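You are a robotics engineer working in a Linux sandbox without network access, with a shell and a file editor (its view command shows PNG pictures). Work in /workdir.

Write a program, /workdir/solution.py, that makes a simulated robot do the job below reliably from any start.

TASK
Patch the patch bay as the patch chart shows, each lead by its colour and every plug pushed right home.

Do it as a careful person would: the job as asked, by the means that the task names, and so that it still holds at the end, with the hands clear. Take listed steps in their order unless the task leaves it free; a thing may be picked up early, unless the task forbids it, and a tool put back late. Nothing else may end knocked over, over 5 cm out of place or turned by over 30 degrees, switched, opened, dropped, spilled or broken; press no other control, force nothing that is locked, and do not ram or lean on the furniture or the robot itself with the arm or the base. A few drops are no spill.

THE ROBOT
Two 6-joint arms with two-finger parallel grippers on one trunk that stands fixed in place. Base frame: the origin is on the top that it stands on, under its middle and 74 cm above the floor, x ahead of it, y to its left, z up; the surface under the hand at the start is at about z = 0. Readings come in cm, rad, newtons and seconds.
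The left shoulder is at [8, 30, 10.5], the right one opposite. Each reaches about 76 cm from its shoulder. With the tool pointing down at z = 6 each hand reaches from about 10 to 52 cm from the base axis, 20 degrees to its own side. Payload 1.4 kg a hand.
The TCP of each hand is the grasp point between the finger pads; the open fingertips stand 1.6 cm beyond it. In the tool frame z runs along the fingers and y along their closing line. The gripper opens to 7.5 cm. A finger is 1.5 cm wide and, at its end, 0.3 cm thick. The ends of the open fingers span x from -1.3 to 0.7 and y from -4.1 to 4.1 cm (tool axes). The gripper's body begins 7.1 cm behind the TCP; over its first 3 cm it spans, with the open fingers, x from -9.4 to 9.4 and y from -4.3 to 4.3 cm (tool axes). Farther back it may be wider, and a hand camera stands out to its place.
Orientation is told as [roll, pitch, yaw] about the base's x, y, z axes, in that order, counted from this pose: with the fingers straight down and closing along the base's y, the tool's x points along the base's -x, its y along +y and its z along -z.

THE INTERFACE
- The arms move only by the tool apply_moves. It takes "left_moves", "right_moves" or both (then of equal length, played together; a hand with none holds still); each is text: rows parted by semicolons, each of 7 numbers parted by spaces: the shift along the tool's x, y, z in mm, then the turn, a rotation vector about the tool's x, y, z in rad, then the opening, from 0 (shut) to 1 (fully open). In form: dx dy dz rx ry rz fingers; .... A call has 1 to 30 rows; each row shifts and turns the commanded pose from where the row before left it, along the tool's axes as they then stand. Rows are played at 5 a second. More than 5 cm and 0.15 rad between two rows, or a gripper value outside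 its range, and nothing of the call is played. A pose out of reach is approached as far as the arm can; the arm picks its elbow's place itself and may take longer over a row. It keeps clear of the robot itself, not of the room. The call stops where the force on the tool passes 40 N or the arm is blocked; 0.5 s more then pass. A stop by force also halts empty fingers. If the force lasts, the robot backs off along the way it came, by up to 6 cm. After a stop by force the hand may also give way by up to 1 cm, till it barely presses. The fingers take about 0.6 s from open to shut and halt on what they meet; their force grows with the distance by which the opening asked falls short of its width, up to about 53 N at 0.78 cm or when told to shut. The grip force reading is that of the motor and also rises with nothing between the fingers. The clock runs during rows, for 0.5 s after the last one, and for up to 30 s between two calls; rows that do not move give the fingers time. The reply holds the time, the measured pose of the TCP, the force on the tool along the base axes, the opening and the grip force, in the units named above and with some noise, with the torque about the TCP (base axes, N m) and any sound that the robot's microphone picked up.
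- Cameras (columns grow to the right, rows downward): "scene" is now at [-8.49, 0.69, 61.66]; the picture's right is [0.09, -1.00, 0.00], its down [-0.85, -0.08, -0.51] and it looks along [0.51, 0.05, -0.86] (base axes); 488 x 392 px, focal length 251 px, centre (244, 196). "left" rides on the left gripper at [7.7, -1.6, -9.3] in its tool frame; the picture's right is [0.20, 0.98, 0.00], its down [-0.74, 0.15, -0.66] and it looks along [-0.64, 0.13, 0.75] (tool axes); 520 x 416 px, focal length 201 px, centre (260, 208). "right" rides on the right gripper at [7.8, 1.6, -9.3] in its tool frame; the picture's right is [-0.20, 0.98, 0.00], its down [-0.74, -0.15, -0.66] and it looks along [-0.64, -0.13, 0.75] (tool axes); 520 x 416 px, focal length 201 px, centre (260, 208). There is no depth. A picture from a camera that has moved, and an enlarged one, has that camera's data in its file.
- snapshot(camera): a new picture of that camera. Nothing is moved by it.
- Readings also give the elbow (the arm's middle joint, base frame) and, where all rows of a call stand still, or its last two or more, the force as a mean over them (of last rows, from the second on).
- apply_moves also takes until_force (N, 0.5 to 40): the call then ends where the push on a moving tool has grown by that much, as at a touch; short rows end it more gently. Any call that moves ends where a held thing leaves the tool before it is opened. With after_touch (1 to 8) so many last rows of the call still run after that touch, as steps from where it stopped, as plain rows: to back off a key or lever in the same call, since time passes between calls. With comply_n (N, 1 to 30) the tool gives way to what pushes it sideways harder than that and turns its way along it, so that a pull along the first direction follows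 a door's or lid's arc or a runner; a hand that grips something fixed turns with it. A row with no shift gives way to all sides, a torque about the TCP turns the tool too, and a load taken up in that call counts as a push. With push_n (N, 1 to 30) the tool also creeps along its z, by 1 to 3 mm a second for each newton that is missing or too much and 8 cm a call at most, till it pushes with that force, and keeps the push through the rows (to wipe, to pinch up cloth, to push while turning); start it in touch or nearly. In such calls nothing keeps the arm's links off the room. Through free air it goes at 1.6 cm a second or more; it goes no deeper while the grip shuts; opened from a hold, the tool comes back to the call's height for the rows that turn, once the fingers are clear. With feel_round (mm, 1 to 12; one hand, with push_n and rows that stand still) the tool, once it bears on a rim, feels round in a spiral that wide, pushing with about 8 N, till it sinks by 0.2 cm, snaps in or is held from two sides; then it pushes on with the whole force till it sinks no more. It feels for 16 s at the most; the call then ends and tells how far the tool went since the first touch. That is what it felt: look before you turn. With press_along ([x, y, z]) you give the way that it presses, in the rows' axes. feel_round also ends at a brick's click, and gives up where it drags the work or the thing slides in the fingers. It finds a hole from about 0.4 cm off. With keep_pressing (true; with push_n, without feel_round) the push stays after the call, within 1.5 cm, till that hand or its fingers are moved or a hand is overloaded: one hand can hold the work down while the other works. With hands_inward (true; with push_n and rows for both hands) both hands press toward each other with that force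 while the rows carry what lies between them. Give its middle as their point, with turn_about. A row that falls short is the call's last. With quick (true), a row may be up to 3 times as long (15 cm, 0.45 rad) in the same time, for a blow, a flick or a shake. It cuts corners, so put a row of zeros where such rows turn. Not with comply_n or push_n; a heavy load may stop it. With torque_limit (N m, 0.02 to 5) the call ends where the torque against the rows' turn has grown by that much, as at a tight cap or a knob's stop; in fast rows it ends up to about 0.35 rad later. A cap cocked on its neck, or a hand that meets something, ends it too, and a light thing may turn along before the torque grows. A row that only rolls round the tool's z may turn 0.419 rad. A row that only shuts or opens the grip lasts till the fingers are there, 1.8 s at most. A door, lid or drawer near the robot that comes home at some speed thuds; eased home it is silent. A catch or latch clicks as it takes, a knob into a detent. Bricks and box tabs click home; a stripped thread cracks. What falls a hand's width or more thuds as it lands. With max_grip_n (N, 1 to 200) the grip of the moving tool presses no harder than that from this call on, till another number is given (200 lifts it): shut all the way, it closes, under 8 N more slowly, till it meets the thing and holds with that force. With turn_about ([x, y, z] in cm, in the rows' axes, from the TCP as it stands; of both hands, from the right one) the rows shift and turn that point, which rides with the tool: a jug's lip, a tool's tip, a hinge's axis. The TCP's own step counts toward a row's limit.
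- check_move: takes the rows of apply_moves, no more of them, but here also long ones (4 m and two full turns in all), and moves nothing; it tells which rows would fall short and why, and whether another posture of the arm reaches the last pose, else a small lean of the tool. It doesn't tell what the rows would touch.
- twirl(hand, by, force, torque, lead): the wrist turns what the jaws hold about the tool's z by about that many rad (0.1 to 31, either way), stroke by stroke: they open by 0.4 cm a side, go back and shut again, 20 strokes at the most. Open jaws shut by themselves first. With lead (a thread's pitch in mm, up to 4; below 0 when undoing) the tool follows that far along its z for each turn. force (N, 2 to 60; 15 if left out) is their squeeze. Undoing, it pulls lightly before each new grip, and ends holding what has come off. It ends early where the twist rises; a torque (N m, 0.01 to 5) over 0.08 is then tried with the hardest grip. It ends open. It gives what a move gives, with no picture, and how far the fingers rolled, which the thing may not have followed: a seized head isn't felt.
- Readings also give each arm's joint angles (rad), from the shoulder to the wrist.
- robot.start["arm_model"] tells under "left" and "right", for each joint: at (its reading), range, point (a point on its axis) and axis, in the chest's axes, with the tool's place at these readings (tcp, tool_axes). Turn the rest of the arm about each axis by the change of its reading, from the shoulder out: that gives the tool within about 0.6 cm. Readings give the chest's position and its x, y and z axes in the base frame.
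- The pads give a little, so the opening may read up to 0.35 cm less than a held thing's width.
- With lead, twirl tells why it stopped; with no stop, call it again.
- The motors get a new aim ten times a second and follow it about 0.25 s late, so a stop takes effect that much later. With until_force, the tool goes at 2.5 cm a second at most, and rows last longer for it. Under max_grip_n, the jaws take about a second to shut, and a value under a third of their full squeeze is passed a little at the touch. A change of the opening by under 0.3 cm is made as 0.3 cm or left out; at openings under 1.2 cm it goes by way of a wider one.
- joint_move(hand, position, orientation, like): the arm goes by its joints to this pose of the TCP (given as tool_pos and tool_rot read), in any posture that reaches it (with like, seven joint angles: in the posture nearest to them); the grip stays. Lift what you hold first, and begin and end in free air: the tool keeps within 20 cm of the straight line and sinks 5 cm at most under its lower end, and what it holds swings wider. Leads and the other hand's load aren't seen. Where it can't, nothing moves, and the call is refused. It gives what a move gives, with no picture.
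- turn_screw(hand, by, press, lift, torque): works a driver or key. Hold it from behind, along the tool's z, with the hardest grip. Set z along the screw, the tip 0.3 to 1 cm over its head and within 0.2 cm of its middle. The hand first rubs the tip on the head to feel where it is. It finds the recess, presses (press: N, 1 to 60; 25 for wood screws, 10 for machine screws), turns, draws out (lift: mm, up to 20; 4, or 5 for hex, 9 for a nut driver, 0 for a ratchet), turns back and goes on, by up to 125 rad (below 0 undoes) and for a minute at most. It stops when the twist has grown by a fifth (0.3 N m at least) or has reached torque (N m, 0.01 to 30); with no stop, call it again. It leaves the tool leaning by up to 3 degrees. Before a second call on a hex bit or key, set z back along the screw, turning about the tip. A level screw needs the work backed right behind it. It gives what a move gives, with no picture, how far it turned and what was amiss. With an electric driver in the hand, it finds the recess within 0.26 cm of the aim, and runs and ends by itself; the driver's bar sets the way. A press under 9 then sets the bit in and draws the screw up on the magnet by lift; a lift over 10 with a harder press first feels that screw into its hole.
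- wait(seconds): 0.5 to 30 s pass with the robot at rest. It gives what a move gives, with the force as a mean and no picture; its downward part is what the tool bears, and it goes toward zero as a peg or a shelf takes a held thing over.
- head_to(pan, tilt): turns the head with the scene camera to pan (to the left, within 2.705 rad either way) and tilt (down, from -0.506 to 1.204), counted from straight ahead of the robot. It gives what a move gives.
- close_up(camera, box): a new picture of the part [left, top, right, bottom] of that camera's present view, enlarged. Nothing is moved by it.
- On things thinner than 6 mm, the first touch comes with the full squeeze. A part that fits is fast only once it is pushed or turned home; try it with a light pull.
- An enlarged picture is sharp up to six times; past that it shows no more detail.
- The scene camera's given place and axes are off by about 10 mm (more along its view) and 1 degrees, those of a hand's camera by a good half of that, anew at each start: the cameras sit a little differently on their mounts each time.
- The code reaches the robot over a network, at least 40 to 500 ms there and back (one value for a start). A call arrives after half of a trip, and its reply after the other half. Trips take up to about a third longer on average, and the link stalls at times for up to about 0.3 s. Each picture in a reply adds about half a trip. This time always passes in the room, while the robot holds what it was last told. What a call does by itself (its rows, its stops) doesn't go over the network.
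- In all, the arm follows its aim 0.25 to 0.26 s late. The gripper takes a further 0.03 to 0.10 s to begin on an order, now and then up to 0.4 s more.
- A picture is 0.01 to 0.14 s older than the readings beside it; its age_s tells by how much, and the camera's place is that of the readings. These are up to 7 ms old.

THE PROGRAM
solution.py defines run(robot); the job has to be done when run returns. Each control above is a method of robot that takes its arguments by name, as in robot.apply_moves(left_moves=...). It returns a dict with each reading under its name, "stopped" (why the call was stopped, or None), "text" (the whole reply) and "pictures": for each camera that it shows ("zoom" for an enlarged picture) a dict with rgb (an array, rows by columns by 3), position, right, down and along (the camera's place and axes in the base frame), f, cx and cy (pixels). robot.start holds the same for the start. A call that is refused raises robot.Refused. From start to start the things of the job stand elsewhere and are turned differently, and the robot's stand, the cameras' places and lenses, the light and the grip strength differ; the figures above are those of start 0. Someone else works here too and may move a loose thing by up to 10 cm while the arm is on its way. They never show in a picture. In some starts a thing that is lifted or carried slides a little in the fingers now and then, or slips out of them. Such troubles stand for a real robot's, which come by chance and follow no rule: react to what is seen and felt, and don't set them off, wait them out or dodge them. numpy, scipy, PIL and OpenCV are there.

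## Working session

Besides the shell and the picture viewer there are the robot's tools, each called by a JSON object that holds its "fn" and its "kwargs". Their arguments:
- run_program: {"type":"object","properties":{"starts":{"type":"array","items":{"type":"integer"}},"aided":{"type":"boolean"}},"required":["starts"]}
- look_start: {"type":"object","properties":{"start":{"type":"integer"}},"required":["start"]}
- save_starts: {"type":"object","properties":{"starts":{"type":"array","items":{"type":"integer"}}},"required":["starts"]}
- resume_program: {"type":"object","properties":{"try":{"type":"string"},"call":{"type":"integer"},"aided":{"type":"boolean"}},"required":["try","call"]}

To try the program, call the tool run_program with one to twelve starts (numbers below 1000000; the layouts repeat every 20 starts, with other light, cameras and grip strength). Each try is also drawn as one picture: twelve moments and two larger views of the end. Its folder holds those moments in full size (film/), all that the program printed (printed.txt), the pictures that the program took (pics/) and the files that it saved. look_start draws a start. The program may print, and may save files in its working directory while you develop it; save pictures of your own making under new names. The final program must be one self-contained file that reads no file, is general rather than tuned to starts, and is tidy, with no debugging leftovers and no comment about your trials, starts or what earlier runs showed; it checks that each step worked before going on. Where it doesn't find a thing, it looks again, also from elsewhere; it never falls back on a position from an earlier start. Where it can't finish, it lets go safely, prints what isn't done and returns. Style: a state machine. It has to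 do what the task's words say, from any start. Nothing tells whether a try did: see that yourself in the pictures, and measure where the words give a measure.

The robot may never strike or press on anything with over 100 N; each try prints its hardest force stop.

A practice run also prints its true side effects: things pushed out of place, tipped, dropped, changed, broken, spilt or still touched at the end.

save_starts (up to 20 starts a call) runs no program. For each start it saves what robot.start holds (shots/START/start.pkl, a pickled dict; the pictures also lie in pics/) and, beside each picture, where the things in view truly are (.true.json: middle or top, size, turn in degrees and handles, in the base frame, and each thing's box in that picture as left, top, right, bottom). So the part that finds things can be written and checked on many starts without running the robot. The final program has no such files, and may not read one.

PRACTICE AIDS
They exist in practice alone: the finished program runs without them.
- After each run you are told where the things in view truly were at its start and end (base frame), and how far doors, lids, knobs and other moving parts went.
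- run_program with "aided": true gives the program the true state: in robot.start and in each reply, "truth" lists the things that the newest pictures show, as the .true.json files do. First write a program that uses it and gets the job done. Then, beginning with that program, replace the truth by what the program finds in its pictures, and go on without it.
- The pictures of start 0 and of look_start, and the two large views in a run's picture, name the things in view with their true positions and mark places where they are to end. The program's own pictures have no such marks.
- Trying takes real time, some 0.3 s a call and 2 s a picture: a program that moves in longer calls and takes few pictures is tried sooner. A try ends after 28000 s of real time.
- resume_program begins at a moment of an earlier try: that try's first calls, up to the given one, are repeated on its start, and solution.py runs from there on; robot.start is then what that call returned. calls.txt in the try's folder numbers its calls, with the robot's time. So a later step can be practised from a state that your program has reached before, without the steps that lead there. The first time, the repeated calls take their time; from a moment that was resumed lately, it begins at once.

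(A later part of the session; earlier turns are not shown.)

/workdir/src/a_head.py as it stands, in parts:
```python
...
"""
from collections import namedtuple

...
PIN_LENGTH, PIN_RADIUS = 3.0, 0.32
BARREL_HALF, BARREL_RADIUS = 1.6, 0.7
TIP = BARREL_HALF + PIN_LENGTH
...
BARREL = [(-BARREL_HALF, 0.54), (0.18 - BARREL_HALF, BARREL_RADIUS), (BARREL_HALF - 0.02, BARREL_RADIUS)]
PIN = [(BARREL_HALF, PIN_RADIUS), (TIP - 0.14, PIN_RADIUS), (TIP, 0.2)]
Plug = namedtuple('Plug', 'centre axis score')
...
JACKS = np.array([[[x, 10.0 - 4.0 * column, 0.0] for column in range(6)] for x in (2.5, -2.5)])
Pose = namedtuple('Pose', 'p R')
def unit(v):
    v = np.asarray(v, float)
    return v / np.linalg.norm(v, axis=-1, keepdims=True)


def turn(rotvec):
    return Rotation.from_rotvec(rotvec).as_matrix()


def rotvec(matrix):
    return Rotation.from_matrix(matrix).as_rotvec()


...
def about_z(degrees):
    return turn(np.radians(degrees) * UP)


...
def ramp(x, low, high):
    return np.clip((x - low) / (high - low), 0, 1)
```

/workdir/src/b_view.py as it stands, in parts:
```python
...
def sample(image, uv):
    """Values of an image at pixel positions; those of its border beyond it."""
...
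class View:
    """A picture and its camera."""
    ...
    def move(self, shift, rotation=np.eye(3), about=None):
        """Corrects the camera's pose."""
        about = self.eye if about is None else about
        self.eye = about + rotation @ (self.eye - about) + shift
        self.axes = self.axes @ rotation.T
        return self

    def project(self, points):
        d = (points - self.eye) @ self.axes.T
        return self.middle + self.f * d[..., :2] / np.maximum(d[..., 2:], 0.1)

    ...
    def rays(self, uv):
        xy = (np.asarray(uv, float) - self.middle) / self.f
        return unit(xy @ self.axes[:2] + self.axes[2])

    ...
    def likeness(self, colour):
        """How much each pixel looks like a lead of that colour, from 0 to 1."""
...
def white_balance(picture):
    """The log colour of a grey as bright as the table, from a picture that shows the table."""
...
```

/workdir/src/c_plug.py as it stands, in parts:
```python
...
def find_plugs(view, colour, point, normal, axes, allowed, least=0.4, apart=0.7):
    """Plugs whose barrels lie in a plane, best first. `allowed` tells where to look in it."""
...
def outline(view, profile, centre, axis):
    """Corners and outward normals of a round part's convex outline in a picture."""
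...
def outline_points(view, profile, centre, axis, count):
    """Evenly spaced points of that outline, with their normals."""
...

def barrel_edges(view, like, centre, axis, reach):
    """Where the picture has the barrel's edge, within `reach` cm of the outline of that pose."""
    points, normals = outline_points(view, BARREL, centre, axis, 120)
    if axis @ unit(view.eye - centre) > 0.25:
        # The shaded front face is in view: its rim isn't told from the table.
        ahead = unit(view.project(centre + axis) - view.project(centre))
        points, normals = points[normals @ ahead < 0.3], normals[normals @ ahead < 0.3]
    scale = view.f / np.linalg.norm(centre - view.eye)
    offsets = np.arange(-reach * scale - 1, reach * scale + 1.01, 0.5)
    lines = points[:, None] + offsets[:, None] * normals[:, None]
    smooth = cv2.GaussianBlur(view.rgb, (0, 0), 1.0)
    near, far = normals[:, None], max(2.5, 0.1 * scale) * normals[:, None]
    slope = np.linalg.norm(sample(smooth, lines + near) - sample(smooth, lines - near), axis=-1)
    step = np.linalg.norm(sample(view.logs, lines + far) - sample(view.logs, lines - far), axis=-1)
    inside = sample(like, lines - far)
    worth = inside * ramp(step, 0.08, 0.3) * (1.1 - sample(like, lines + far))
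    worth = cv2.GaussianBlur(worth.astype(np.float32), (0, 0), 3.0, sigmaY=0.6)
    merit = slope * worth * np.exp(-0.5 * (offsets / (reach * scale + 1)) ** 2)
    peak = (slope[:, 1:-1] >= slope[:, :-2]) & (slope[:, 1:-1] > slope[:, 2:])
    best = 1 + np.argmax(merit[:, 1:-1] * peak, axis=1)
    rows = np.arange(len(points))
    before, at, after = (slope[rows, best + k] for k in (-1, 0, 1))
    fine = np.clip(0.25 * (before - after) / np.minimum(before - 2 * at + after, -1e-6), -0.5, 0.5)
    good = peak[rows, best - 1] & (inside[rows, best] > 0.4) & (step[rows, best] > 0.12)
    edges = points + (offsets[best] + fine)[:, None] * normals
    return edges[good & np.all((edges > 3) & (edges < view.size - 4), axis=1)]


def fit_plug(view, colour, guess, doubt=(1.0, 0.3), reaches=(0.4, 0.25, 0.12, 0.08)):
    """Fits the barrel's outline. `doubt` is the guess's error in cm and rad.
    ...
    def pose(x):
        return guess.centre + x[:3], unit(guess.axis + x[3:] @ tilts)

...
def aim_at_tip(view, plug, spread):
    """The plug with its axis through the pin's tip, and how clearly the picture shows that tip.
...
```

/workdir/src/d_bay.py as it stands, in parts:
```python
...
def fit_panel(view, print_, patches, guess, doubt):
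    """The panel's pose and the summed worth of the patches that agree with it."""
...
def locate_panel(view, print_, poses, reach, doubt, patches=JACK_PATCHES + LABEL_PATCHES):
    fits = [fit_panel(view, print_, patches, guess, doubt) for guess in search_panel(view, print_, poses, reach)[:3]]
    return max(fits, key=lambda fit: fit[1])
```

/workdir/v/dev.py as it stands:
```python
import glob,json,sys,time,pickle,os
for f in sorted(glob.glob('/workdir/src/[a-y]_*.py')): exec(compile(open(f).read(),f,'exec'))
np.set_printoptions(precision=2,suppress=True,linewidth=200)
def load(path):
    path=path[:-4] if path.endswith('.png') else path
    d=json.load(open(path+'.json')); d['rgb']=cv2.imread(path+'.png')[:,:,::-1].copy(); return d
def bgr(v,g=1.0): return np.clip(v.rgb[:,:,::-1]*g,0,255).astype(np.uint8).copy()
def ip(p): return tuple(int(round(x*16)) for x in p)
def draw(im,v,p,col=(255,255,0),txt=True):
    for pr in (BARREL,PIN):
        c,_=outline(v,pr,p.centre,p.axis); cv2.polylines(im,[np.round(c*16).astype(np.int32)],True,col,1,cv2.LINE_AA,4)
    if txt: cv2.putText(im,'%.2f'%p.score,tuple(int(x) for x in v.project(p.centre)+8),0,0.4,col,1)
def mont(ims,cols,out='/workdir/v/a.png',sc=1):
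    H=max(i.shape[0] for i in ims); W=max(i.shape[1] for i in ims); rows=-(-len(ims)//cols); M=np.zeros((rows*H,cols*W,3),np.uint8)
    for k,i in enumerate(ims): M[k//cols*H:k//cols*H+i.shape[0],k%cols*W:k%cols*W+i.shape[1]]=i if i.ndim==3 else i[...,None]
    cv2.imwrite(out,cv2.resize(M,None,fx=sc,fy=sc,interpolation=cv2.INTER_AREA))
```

```bash
cd /workdir; cat > v/t5.py <<'E'
exec(open('/workdir/v/dev.py').read())
st=pickle.load(open('shots/0/start.pkl','rb')); d='runs/016_start0/pics/'
R0=np.diag([-1.,1,-1]); R=Rotation.from_euler('xyz',st['left_tool_rot']).as_matrix()@R0; p=np.array(st['left_tool_pos'])
v0=View(load(d+'000_left')); eye_t=R.T@(v0.eye-p); ax_t=v0.axes@R; tone=white_balance(load(d+'000_left'))
def toolpose(v):
    R=np.linalg.solve(v.axes,ax_t); U,_,V=np.linalg.svd(R); R=U@V; return Pose(v.eye-R@eye_t,R)
ims=[]
for n in [40,51,54,64,67,77,81,91,94,104,107,117,222,233,238]:
    v=View(load(d+'%03d_zoom'%n),tone); T=toolpose(v); t=time.time()
    axes=np.array([T.R@[np.sin(a),0,np.cos(a)] for a in np.radians([15,30,45])]); c=T.p+T.R@[0.3,0,0.7]
    f=find_plugs(v,'green',c,v.rays(v.project(c)),axes,lambda x:np.linalg.norm(x-c,axis=-1)<2.5,0.1,0)
    if not f: print(n,'none'); continue
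    g=fit_plug(v,'green',f[0]); h=aim_at_tip(v,g,0.15); g2=fit_plug(v,'green',h,(1,0.003),(0.08,)); h2=aim_at_tip(v,g2,0.03)
    L=lambda g:'%s %5.1f %5.1f s%.2f'%(T.R.T@(g.centre-T.p),*np.degrees([np.arctan2(*(T.R.T@g.axis)[[0,2]]),np.arcsin((T.R.T@g.axis)[1])]),g.score)
    print(n,L(g),'|',L(h)[-18:],'|',L(h2),T.R.T@(h2.centre+TIP*h2.axis-T.p),'%.1fs'%(time.time()-t))
    im=bgr(v,1.4); draw(im,v,h2); u=v.project(h2.centre+2*h2.axis).astype(int); im=cv2.copyMakeBorder(im,300,300,300,300,0); ims.append(im[u[1]+300-170:u[1]+300+210,u[0]+300-100:u[0]+300+100])
mont(ims,5)
E
rm -f v/a.png; python v/t5.py
```

```text
40 [-0.3   0.31  1.53]  21.0   0.9 s0.76 |   27.4  -1.0 s0.97 | [-0.44  0.33  1.69]  28.7  -1.0 s0.97 [1.77 0.25 5.72] 0.2s
51 [0.08 0.21 0.78]  25.4  -2.5 s0.47 |   28.1  -2.1 s0.73 | [0.05 0.2  0.79]  28.3  -1.9 s0.75 [2.23 0.05 4.84] 0.1s
54 [0.17 0.16 0.63]  24.4  -1.1 s0.43 |   26.1  -0.5 s0.71 | [0.17 0.14 0.6 ]  26.3  -0.3 s0.70 [2.21 0.11 4.73] 0.2s
64 [0.19 0.13 0.6 ]  24.1  -0.0 s0.38 |   25.0   0.3 s0.81 | [0.18 0.12 0.6 ]  25.2   0.3 s0.81 [2.14 0.15 4.76] 0.1s
67 [0.14 0.17 0.68]  24.6  -1.6 s0.44 |   27.9  -1.9 s0.74 | [0.08 0.18 0.74]  28.7  -2.1 s0.74 [2.29 0.02 4.77] 0.2s
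77 [0.21 0.11 0.57]  24.3   0.9 s0.40 |   37.1  -2.7 s0.80 | [-0.01  0.18  0.83]  39.3  -3.5 s0.78 [ 2.9  -0.1   4.39] 0.1s
81 [0.05 0.27 1.4 ]   2.2  -2.0 s0.63 |  -15.4   0.9 s0.64 | [0.03 0.28 1.4 ] -15.2   0.8 s0.64 [-1.18  0.35  5.84] 0.2s
91 [0.18 0.14 0.62]  24.2  -0.2 s0.37 |   25.5   0.3 s0.76 | [0.17 0.13 0.61]  25.7   0.5 s0.76 [2.17 0.17 4.76] 0.1s
94 [0.13 0.16 0.69]  25.0  -0.9 s0.42 |   25.0   0.2 s0.64 | [0.18 0.13 0.59]  24.9   0.5 s0.67 [2.12 0.16 4.77] 0.2s
104 [0.15 0.14 0.66]  25.0  -0.2 s0.43 |   38.8  -4.5 s0.79 | [0.03 0.2  0.79]  40.7  -4.9 s0.78 [ 3.01 -0.19  4.27] 0.2s
107 [-0.01  0.31  0.94]  27.3  -7.3 s0.48 |   14.3  -1.8 s0.53 | [-0.    0.28  0.94]  16.2  -0.3 s0.62 [1.28 0.26 5.36] 0.2s
117 [0.21 0.13 0.58]  23.5  -0.0 s0.37 |   24.8   0.3 s0.70 | [0.18 0.13 0.61]  25.0   0.4 s0.69 [2.12 0.17 4.78] 0.1sTraceback (most recent call last):
  File "/workdir/v/t5.py", line 9, in <module>
    v=View(load(d+'%03d_zoom'%n),tone); T=toolpose(v); t=time.time()
           ~~~~^^^^^^^^^^^^^^^^^
  File "<string>", line 6, in load
FileNotFoundError: [Errno 2] No such file or directory: 'runs/016_start0/pics/222_zoom.json'
```

View /workdir/v/a.png

```text
The path /workdir/v/a.png does not exist. Please provide a valid path.
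```

```bash
cd /workdir; sed -i 's/,222,233,238\]/]/; s/mont(ims,5)/mont(ims,6)/' v/t5.py; python v/t5.py >/dev/null
```

```text
(no output)
```

View /workdir/v/a.png

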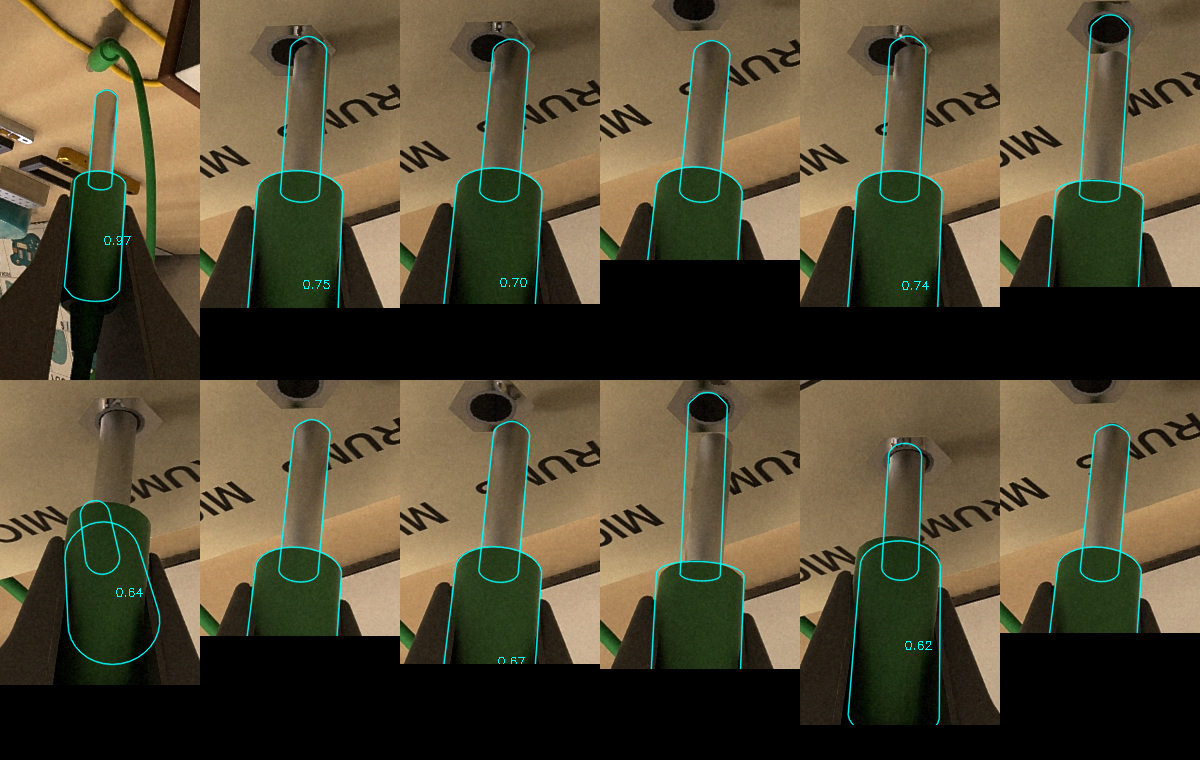

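```bash
cd /workdir; cat > v/t6.py <<'E'
exec(open('/workdir/v/t5.py').read().split('ims=[]')[0])
ims=[]
for n in [40,64,29,24]:
    v=View(load(d+'%03d_zoom'%n),tone); T=toolpose(v); t=time.time()
    axes=np.array([T.R@[np.sin(a),0,np.cos(a)] for a in np.radians([15,30,45])]); c=T.p+T.R@([0.3,0,0.7] if n!=24 else [-3.5,0,4.5])
    f=find_plugs(v,'green',c,v.rays(v.project(c)),axes,lambda x:np.linalg.norm(x-c,axis=-1)<3.5,0.1,0)
    g=fit_plug(v,'green',f[0]); print(n,v.f,T.R.T@(g.centre-T.p),g.score)
    pts=barrel_edges(v,v.likeness('green'),g.centre,g.axis,0.08)
    u=v.project(g.centre+0.5*g.axis).astype(int); k=4 if n!=64 else 3; h=np.array([200,380])//k
    im=cv2.copyMakeBorder(bgr(v,2.2),300,300,300,300,0)[u[1]+300-h[1]:u[1]+300+h[1],u[0]+300-h[0]:u[0]+300+h[0]]
    im=cv2.resize(im,None,fx=k,fy=k,interpolation=cv2.INTER_CUBIC)
    for q in pts: cv2.circle(im,ip((q-u+h+0.5)*k-0.5),20,(255,255,0),-1,cv2.LINE_AA,4)
    ims.append(im)
mont(ims,4)
E
rm -f v/a.png; python v/t6.py
```

```text
40 527.0 [-0.3   0.31  1.53] 0.7583333333333333
64 818.3 [0.19 0.13 0.6 ] 0.375
29 531.7 [0.1  0.22 0.64] 0.8666666666666667
24 728.7 [-4.    0.21  4.31] 0.7666666666666667
```

View /workdir/v/a.png

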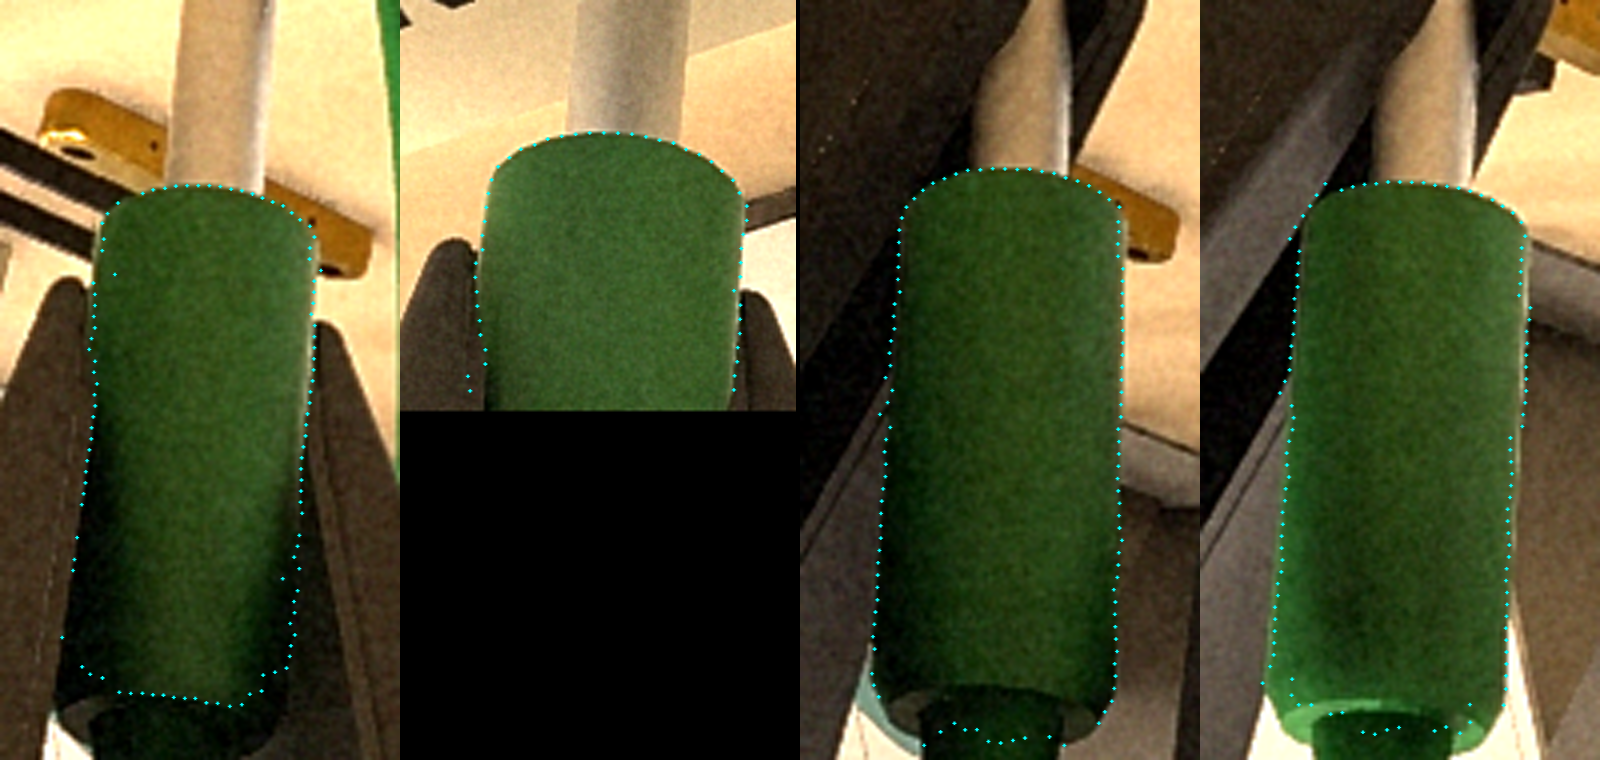

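```bash
cd /workdir; python - <<'E'
s=open('/workdir/src/c_plug.py').read()
i=s.index("def barrel_edges")
s=s[:i]+'''def barrel_edges(view, like, plug, reach, held):
    """The barrel's edge in a picture, within `reach` cm of the plug's outline, and how much of it was sought."""
    points, normals = outline_points(view, BARREL, plug.centre, plug.axis, 260 if held else 130)
    scale = view.f / np.linalg.norm(plug.centre - view.eye)
    front = view.project(plug.centre + BARREL_HALF * plug.axis)
    ahead = unit(front - view.project(plug.centre))
    # The rim of a shaded end face doesn't stand out, and fingers hide the sides of a held barrel.
    facing = plug.axis @ unit(view.eye - plug.centre)
    sought = (normals @ ahead * np.sign(facing) < 0.5) | (abs(facing) < 0.25)
    if held:
        sought &= (front - points) @ ahead < 0.6 * scale
    points, normals = points[sought], normals[sought]
    offsets = np.arange(-reach * scale - 1, reach * scale + 1.01, 0.5)
    lines = points[:, None] + offsets[:, None] * normals[:, None]
    smooth = cv2.GaussianBlur(view.rgb, (0, 0), 1.0)
    near, far = normals[:, None], max(2.5, 0.1 * scale) * normals[:, None]
    slope = np.linalg.norm(sample(smooth, lines + near) - sample(smooth, lines - near), axis=-1)
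    step = np.linalg.norm(sample(view.logs, lines + far) - sample(view.logs, lines - far), axis=-1)
    inside = sample(like, lines - far)
    worth = inside * ramp(step, 0.08, 0.3) * (1.1 - sample(like, lines + far))
    worth = cv2.GaussianBlur(worth.astype(np.float32), (0, 0), 3.0, sigmaY=0.6)
    merit = slope * worth * np.exp(-0.5 * (offsets / (reach * scale + 1)) ** 2)
    peak = (slope[:, 1:-1] >= slope[:, :-2]) & (slope[:, 1:-1] > slope[:, 2:])
    best = 1 + np.argmax(merit[:, 1:-1] * peak, axis=1)
    rows = np.arange(len(points))
    before, at, after = (slope[rows, best + k] for k in (-1, 0, 1))
    fine = np.clip(0.25 * (before - after) / np.minimum(before - 2 * at + after, -1e-6), -0.5, 0.5)
    good = peak[rows, best - 1] & (inside[rows, best] > 0.4) & (step[rows, best] > 0.12)
    edges = points + (offsets[best] + fine)[:, None] * normals
    return edges[good & np.all((edges > 3) & (edges < view.size - 4), axis=1)], len(points)


def fit_plug(view, like, guess, doubt, reaches=(0.4, 0.25, 0.12, 0.08), held=False):
    """Fits the barrel's outline. `doubt` is the guess's error in cm and rad.

    The score is the share of the outline that the picture bears out.
    """
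    scale = view.f / np.linalg.norm(guess.centre - view.eye)
    a = unit(np.cross(guess.axis, guess.centre - view.eye))
    tilts = np.array([a, np.cross(guess.axis, a)])

    def plug(x, score=0.0):
        return Plug(guess.centre + x[:3], unit(guess.axis + x[3:] @ tilts), score)

    def misses(x, points):
        corners, normals = outline(view, BARREL, *plug(x)[:2])
        return np.max(points @ normals.T - np.sum(corners * normals, axis=1), axis=1) / scale

    def residuals(x, points, noise):
        return np.r_[0.4 * np.arctan(misses(x, points) / noise), x[:3] / doubt[0], x[3:] / doubt[1]]

    x = np.zeros(5)
    for reach in reaches:
        points, sought = barrel_edges(view, like, plug(x), reach, held)
        if len(points) < 20:
            return plug(x)
        x = least_squares(residuals, x, args=(points, reach / 4), x_scale=[1, 1, 1, 0.3, 0.3], max_nfev=25).x
    return plug(x, float(np.sum(np.abs(misses(x, points)) < 0.04) / sought))


def tip_worths(view, root, axes, swings):
    """How well a picture shows the pin's end for each axis from its root (rows), shifted sideways (columns)."""
    smooth = cv2.GaussianBlur(view.grey, (0, 0), 1.0)
    middle = axes[len(axes) // 2]
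    tip = view.project(root + PIN_LENGTH * middle)
    scale = view.f / np.linalg.norm(root + PIN_LENGTH * middle - view.eye)
    ahead = unit(tip - view.project(root))
    shifts = (view.project(root + PIN_LENGTH * (middle + swings)) - tip)[:, None]

    def edges(points, normals):
        reach = max(1.5, 0.03 * scale) * normals
        step = sample(smooth, points + shifts + reach) - sample(smooth, points + shifts - reach)
        return np.maximum(np.tanh(step / 0.12), 0.6 * np.tanh(-step / 0.25)).mean(axis=1)

    worths = []
    for axis in axes:
        points, normals = outline_points(view, PIN, root - BARREL_HALF * axis, axis, 150)
        short = ((points @ ahead).max() - points @ ahead) / scale
        end, side = normals @ ahead > 0.35, (np.abs(normals @ ahead) < 0.35) & (short < 0.8)
        worths.append(0.6 * edges(points[end], normals[end]) + 0.4 * edges(points[side], normals[side])
                      - 0.3 * edges(points[side] + 0.8 * scale * ahead, normals[side]))
    return np.array(worths)


def aim_at_tip(views, plug, spread):
    """The plug with its axis through the pin's tip, and how clearly pictures from one place show that tip.

    The barrel's outline hardly tells how the plug leans toward the camera; the pin's length does.
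    """
    root = plug.centre + BARREL_HALF * plug.axis
    aside = unit(np.cross(plug.axis, root - views[-1].eye))
    leans = np.linspace(-2.5 * spread, 2.5 * spread, 61)
    axes = turn(leans[:, None] * aside) @ plug.axis
    swings = np.linspace(-spread, spread, 41)[:, None] * aside
    worths = np.mean([tip_worths(view, root, axes, swings) for view in views], axis=0)
    i, j = np.unravel_index(np.argmax(worths - 0.03 * (leans[:, None] / spread) ** 2), worths.shape)
    axis = unit(axes[i] + swings[j])
    return Plug(root - BARREL_HALF * axis, axis, float(worths[i, j]))
'''
open('/workdir/src/c_plug.py','w').write(s)
s=open('/workdir/src/b_view.py').read()
s=s.replace('''    def project(self''','''    def within(self, pose):
        """The same view, told in the axes of a pose."""
        return copy.copy(self).move(-pose.p).move(0, pose.R.T, np.zeros(3))

    def project(self''')
open('/workdir/src/b_view.py','w').write(s)
s=open('/workdir/src/a_head.py').read()
s=s.replace("from collections","import copy\nfrom collections")
open('/workdir/src/a_head.py','w').write(s)
E
cat > v/t6.py <<'E'
exec(open('/workdir/v/t5.py').read().split('ims=[]')[0])
ims=[]; pr=np.load('v/print0.npy')
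L=lambda g:'%s %5.1f %5.1f s%.2f'%(g.centre,*np.degrees([np.arctan2(*(g.axis)[[0,2]]),np.arcsin((g.axis)[1])]),g.score)
for n in [24,29,40,51,54,64,67,77,81,91,94,104,107,117]:
    V=View(load(d+'%03d_zoom'%n),tone); T=toolpose(V); v=V.within(T); t=time.time(); like=v.likeness('green')
    axes=np.array([[np.sin(a),0,np.cos(a)] for a in np.radians([15,30,45])]); c=np.array([0.3,0,0.7] if n!=24 else [-3.5,0,4.5])
    if n<40: 
        f=find_plugs(v,'green',c,v.rays(v.project(c)),axes,lambda x:np.linalg.norm(x-c,axis=-1)<3.5,0.1,0)
        g=fit_plug(v,like,f[0],(1,0.3)); print(n,L(g)); g0=g; continue
    g=fit_plug(v,like,g0,(0.5,0.05),held=True); h=aim_at_tip([v],g,0.1); g2=fit_plug(v,like,h,(1,0.003),(0.08,),True); h2=aim_at_tip([v],g2,0.03)
    tip=T.p+T.R@(h2.centre+TIP*h2.axis)
    ex=''
    if n>40:
        F=View(load(d+'%03d_left'%(n-1)),tone); b=Pose(np.array([34.7,0.1,5.8]),about_z(-1.2)); t=time.time()
        poses=[Pose(T.p+Q@(b.p-T.p),Q@b.R) for Q in [turn(np.radians([a,b_,c_])) for a in(-4,0,4) for b_ in(-4,0,4) for c_ in (-4,0,4)]]
        P,w=locate_panel(F,pr,poses,3,(1,0.06)); P2,w2=fit_panel(V,pr,JACK_PATCHES+LABEL_PATCHES,P,(0.3,0.005))
        ex='w %.1f %.1f skew %s dp %s tip-jack %s %s %.1fs'%(w,w2,np.degrees(rotvec(P.R@b.R.T)),(P.p+P.R@JACKS[0,4])-(b.p+b.R@JACKS[0,4]),P.R.T@(tip-P.p)-JACKS[0,4],P2.R.T@(tip-P2.p)-JACKS[0,4],time.time()-t)
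    print(n,'%.2f'%g.score,L(h2),h2.centre+TIP*h2.axis,ex)
E
python v/t6.py
```

```text
24 [-3.94  0.2   4.21]  29.5  -3.5 s0.85
29 [0.1  0.22 0.65]  27.5  -2.6 s0.99
40 0.94 [0.14 0.13 0.65]  25.4   0.2 s0.96 [2.11 0.14 4.81] 
51 1.00 [0.12 0.17 0.68]  27.9  -1.7 s0.77 [2.27 0.04 4.75] w 11.6 3.4 skew [-1.95  0.85  3.22] dp [ 0.17 -0.24  0.25] tip-jack [ 0.11  0.27 -0.1 ] [ 0.09  0.3  -0.08] 0.5s
54 1.00 [0.17 0.13 0.6 ]  26.2  -0.2 s0.71 [2.2  0.11 4.73] w 11.5 3.4 skew [-2.02  0.81  3.21] dp [ 0.21 -0.25  0.22] tip-jack [ 0.24  0.23 -0.06] [ 0.23  0.27 -0.03] 0.5s
64 1.00 [0.18 0.12 0.58]  25.3   0.4 s0.82 [2.15 0.15 4.73] w 10.8 3.5 skew [-1.92  0.81  3.26] dp [ 0.18 -0.26  0.25] tip-jack [0.43 0.14 0.71] [0.42 0.15 0.72] 0.5s
67 1.00 [0.1  0.18 0.71]  28.6  -2.1 s0.75 [2.3  0.01 4.75] w 11.5 3.4 skew [-2.01  0.84  3.25] dp [ 0.2  -0.26  0.23] tip-jack [ 0.09  0.33 -0.08] [ 0.09  0.36 -0.05] 0.5s
77 1.00 [0.2  0.11 0.56]  25.3   0.4 s0.59 [2.16 0.15 4.72] w 11.7 3.5 skew [-2.04  0.82  3.01] dp [-0.01 -0.44  0.25] tip-jack [0.11 0.07 0.62] [0.08 0.1  0.65] 0.5s
81 0.99 [0.44 0.05 0.47]  13.7   3.4 s0.78 [1.52 0.32 4.94] w 9.3 2.2 skew [-1.97  0.9   2.99] dp [ 0.02 -0.38  0.21] tip-jack [ 0.66 -0.43 -0.69] [ 0.68 -0.44 -0.7 ] 0.5sTraceback (most recent call last):
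  File "/workdir/v/t6.py", line 14, in <module>
    F=View(load(d+'%03d_left'%(n-1)),tone); b=Pose(np.array([34.7,0.1,5.8]),about_z(-1.2)); t=time.time()
           ~~~~^^^^^^^^^^^^^^^^^^^^^
  File "<string>", line 6, in load
FileNotFoundError: [Errno 2] No such file or directory: 'runs/016_start0/pics/090_left.json'
```

```bash
cd /workdir; for f in runs/010_start0/pics/00[4-9]*.json; do echo $f; cat $f; echo; done; cat v/t1.py | head -30; cat runs/026_start0/calls.txt | cut -c1-200; grep -h "out of reach\|snap" runs/0*/log.txt | cut -c1-420 | awk 'NR%12==1' | head -5
```

```text
runs/010_start0/pics/004_scene.json
{"position": [-7.84, 0.01, 62.31], "right": [0.0009, -1.0, 0.0], "down": [-0.8129, -0.0007, -0.5824], "along": [0.5824, 0.0005, -0.8129], "f": 250.9, "cx": 244.0, "cy": 196.0, "age_s": 0.045}
runs/010_start0/pics/005_zoom.json
{"position": [-7.84, 0.01, 62.31], "right": [0.0009, -1.0, 0.0], "down": [-0.8129, -0.0007, -0.5824], "along": [0.5824, 0.0005, -0.8129], "f": 678.3, "cx": 506.2, "cy": 146.0, "age_s": 0.045}
runs/010_start0/pics/006_zoom.json
{"position": [-7.84, 0.01, 62.31], "right": [0.0009, -1.0, 0.0], "down": [-0.8129, -0.0007, -0.5824], "along": [0.5824, 0.0005, -0.8129], "f": 707.6, "cx": 59.3, "cy": 135.4, "age_s": 0.024}
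runs/010_start0/pics/007_zoom.json
{"position": [-7.84, 0.01, 62.31], "right": [0.0009, -1.0, 0.0], "down": [-0.8129, -0.0007, -0.5824], "along": [0.5824, 0.0005, -0.8129], "f": 936.7, "cx": 244.0, "cy": 227.7, "age_s": 0.037}
runs/010_start0/pics/008_zoom.json
{"position": [-7.84, 0.01, 62.31], "right": [0.0009, -1.0, 0.0], "down": [-0.8129, -0.0007, -0.5824], "along": [0.5824, 0.0005, -0.8129], "f": 765.3, "cx": 244.0, "cy": 446.1, "age_s": 0.053}
exec(open('/workdir/v/dev.py').read())
ims=[]
for s in range(10):
    d=f'runs/010_start{s}/pics/'; F=sorted(glob.glob(d+'0*_zoom.png')); tone=white_balance(load(sorted(glob.glob(d+'*_scene.png'))[-1])); print(tone)
    for k in F[:2]:
        v=View(load(k),tone); im=bgr(v,1.3); t=time.time()
        for c in COLOURS:
            ps=find_plugs(v,c,np.array([30,0,0.7]),UP,heading(np.arange(0,360,7.5)),lambda P:(P[:,0]>8)&(P[:,0]<48),0.3)
            for p in ps: draw(im,v,p)
            if ps: print(s,c,[round(p.score,2) for p in ps],end=' | ')
        print('%.1fs'%(time.time()-t)); ims.append(im)
mont(ims[:12],4); mont(ims[12:],4,'/workdir/v/b.png')
1 4.7 s apply_moves
2 5.7 s apply_moves
3 6.6 s apply_moves
4 6.7 s snapshot
5 6.9 s close_up
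6 7.2 s close_up
7 7.4 s close_up
14.7 left swing p [19.83 14.22  9.76] err [7.83 6.22 0.76] [13.4  6.5 19.2] F [2.7 0.1 2. ] gap 7.5 0.1  ["left hand out of reach, approached as far as the arm can: row 10 (row 10: the arm would meet the robot's body; short by 2.0 cm and 0.087 rad)"]
115.3 left go p [36.7  -6.32 10.88] err [-0.23  0.82 -0.53] [-17.9  -3.    0.1] F [ 4.9 -5.3  2.8] T [0.06, 0.14, -0.01] gap 1.26 53.0  ['left hand out of reach, approached as far as the arm can: row 1 (row 1: joint 4 at its end (1 is at the shoulder); short by 0.3 cm and 0.105 rad)']
```

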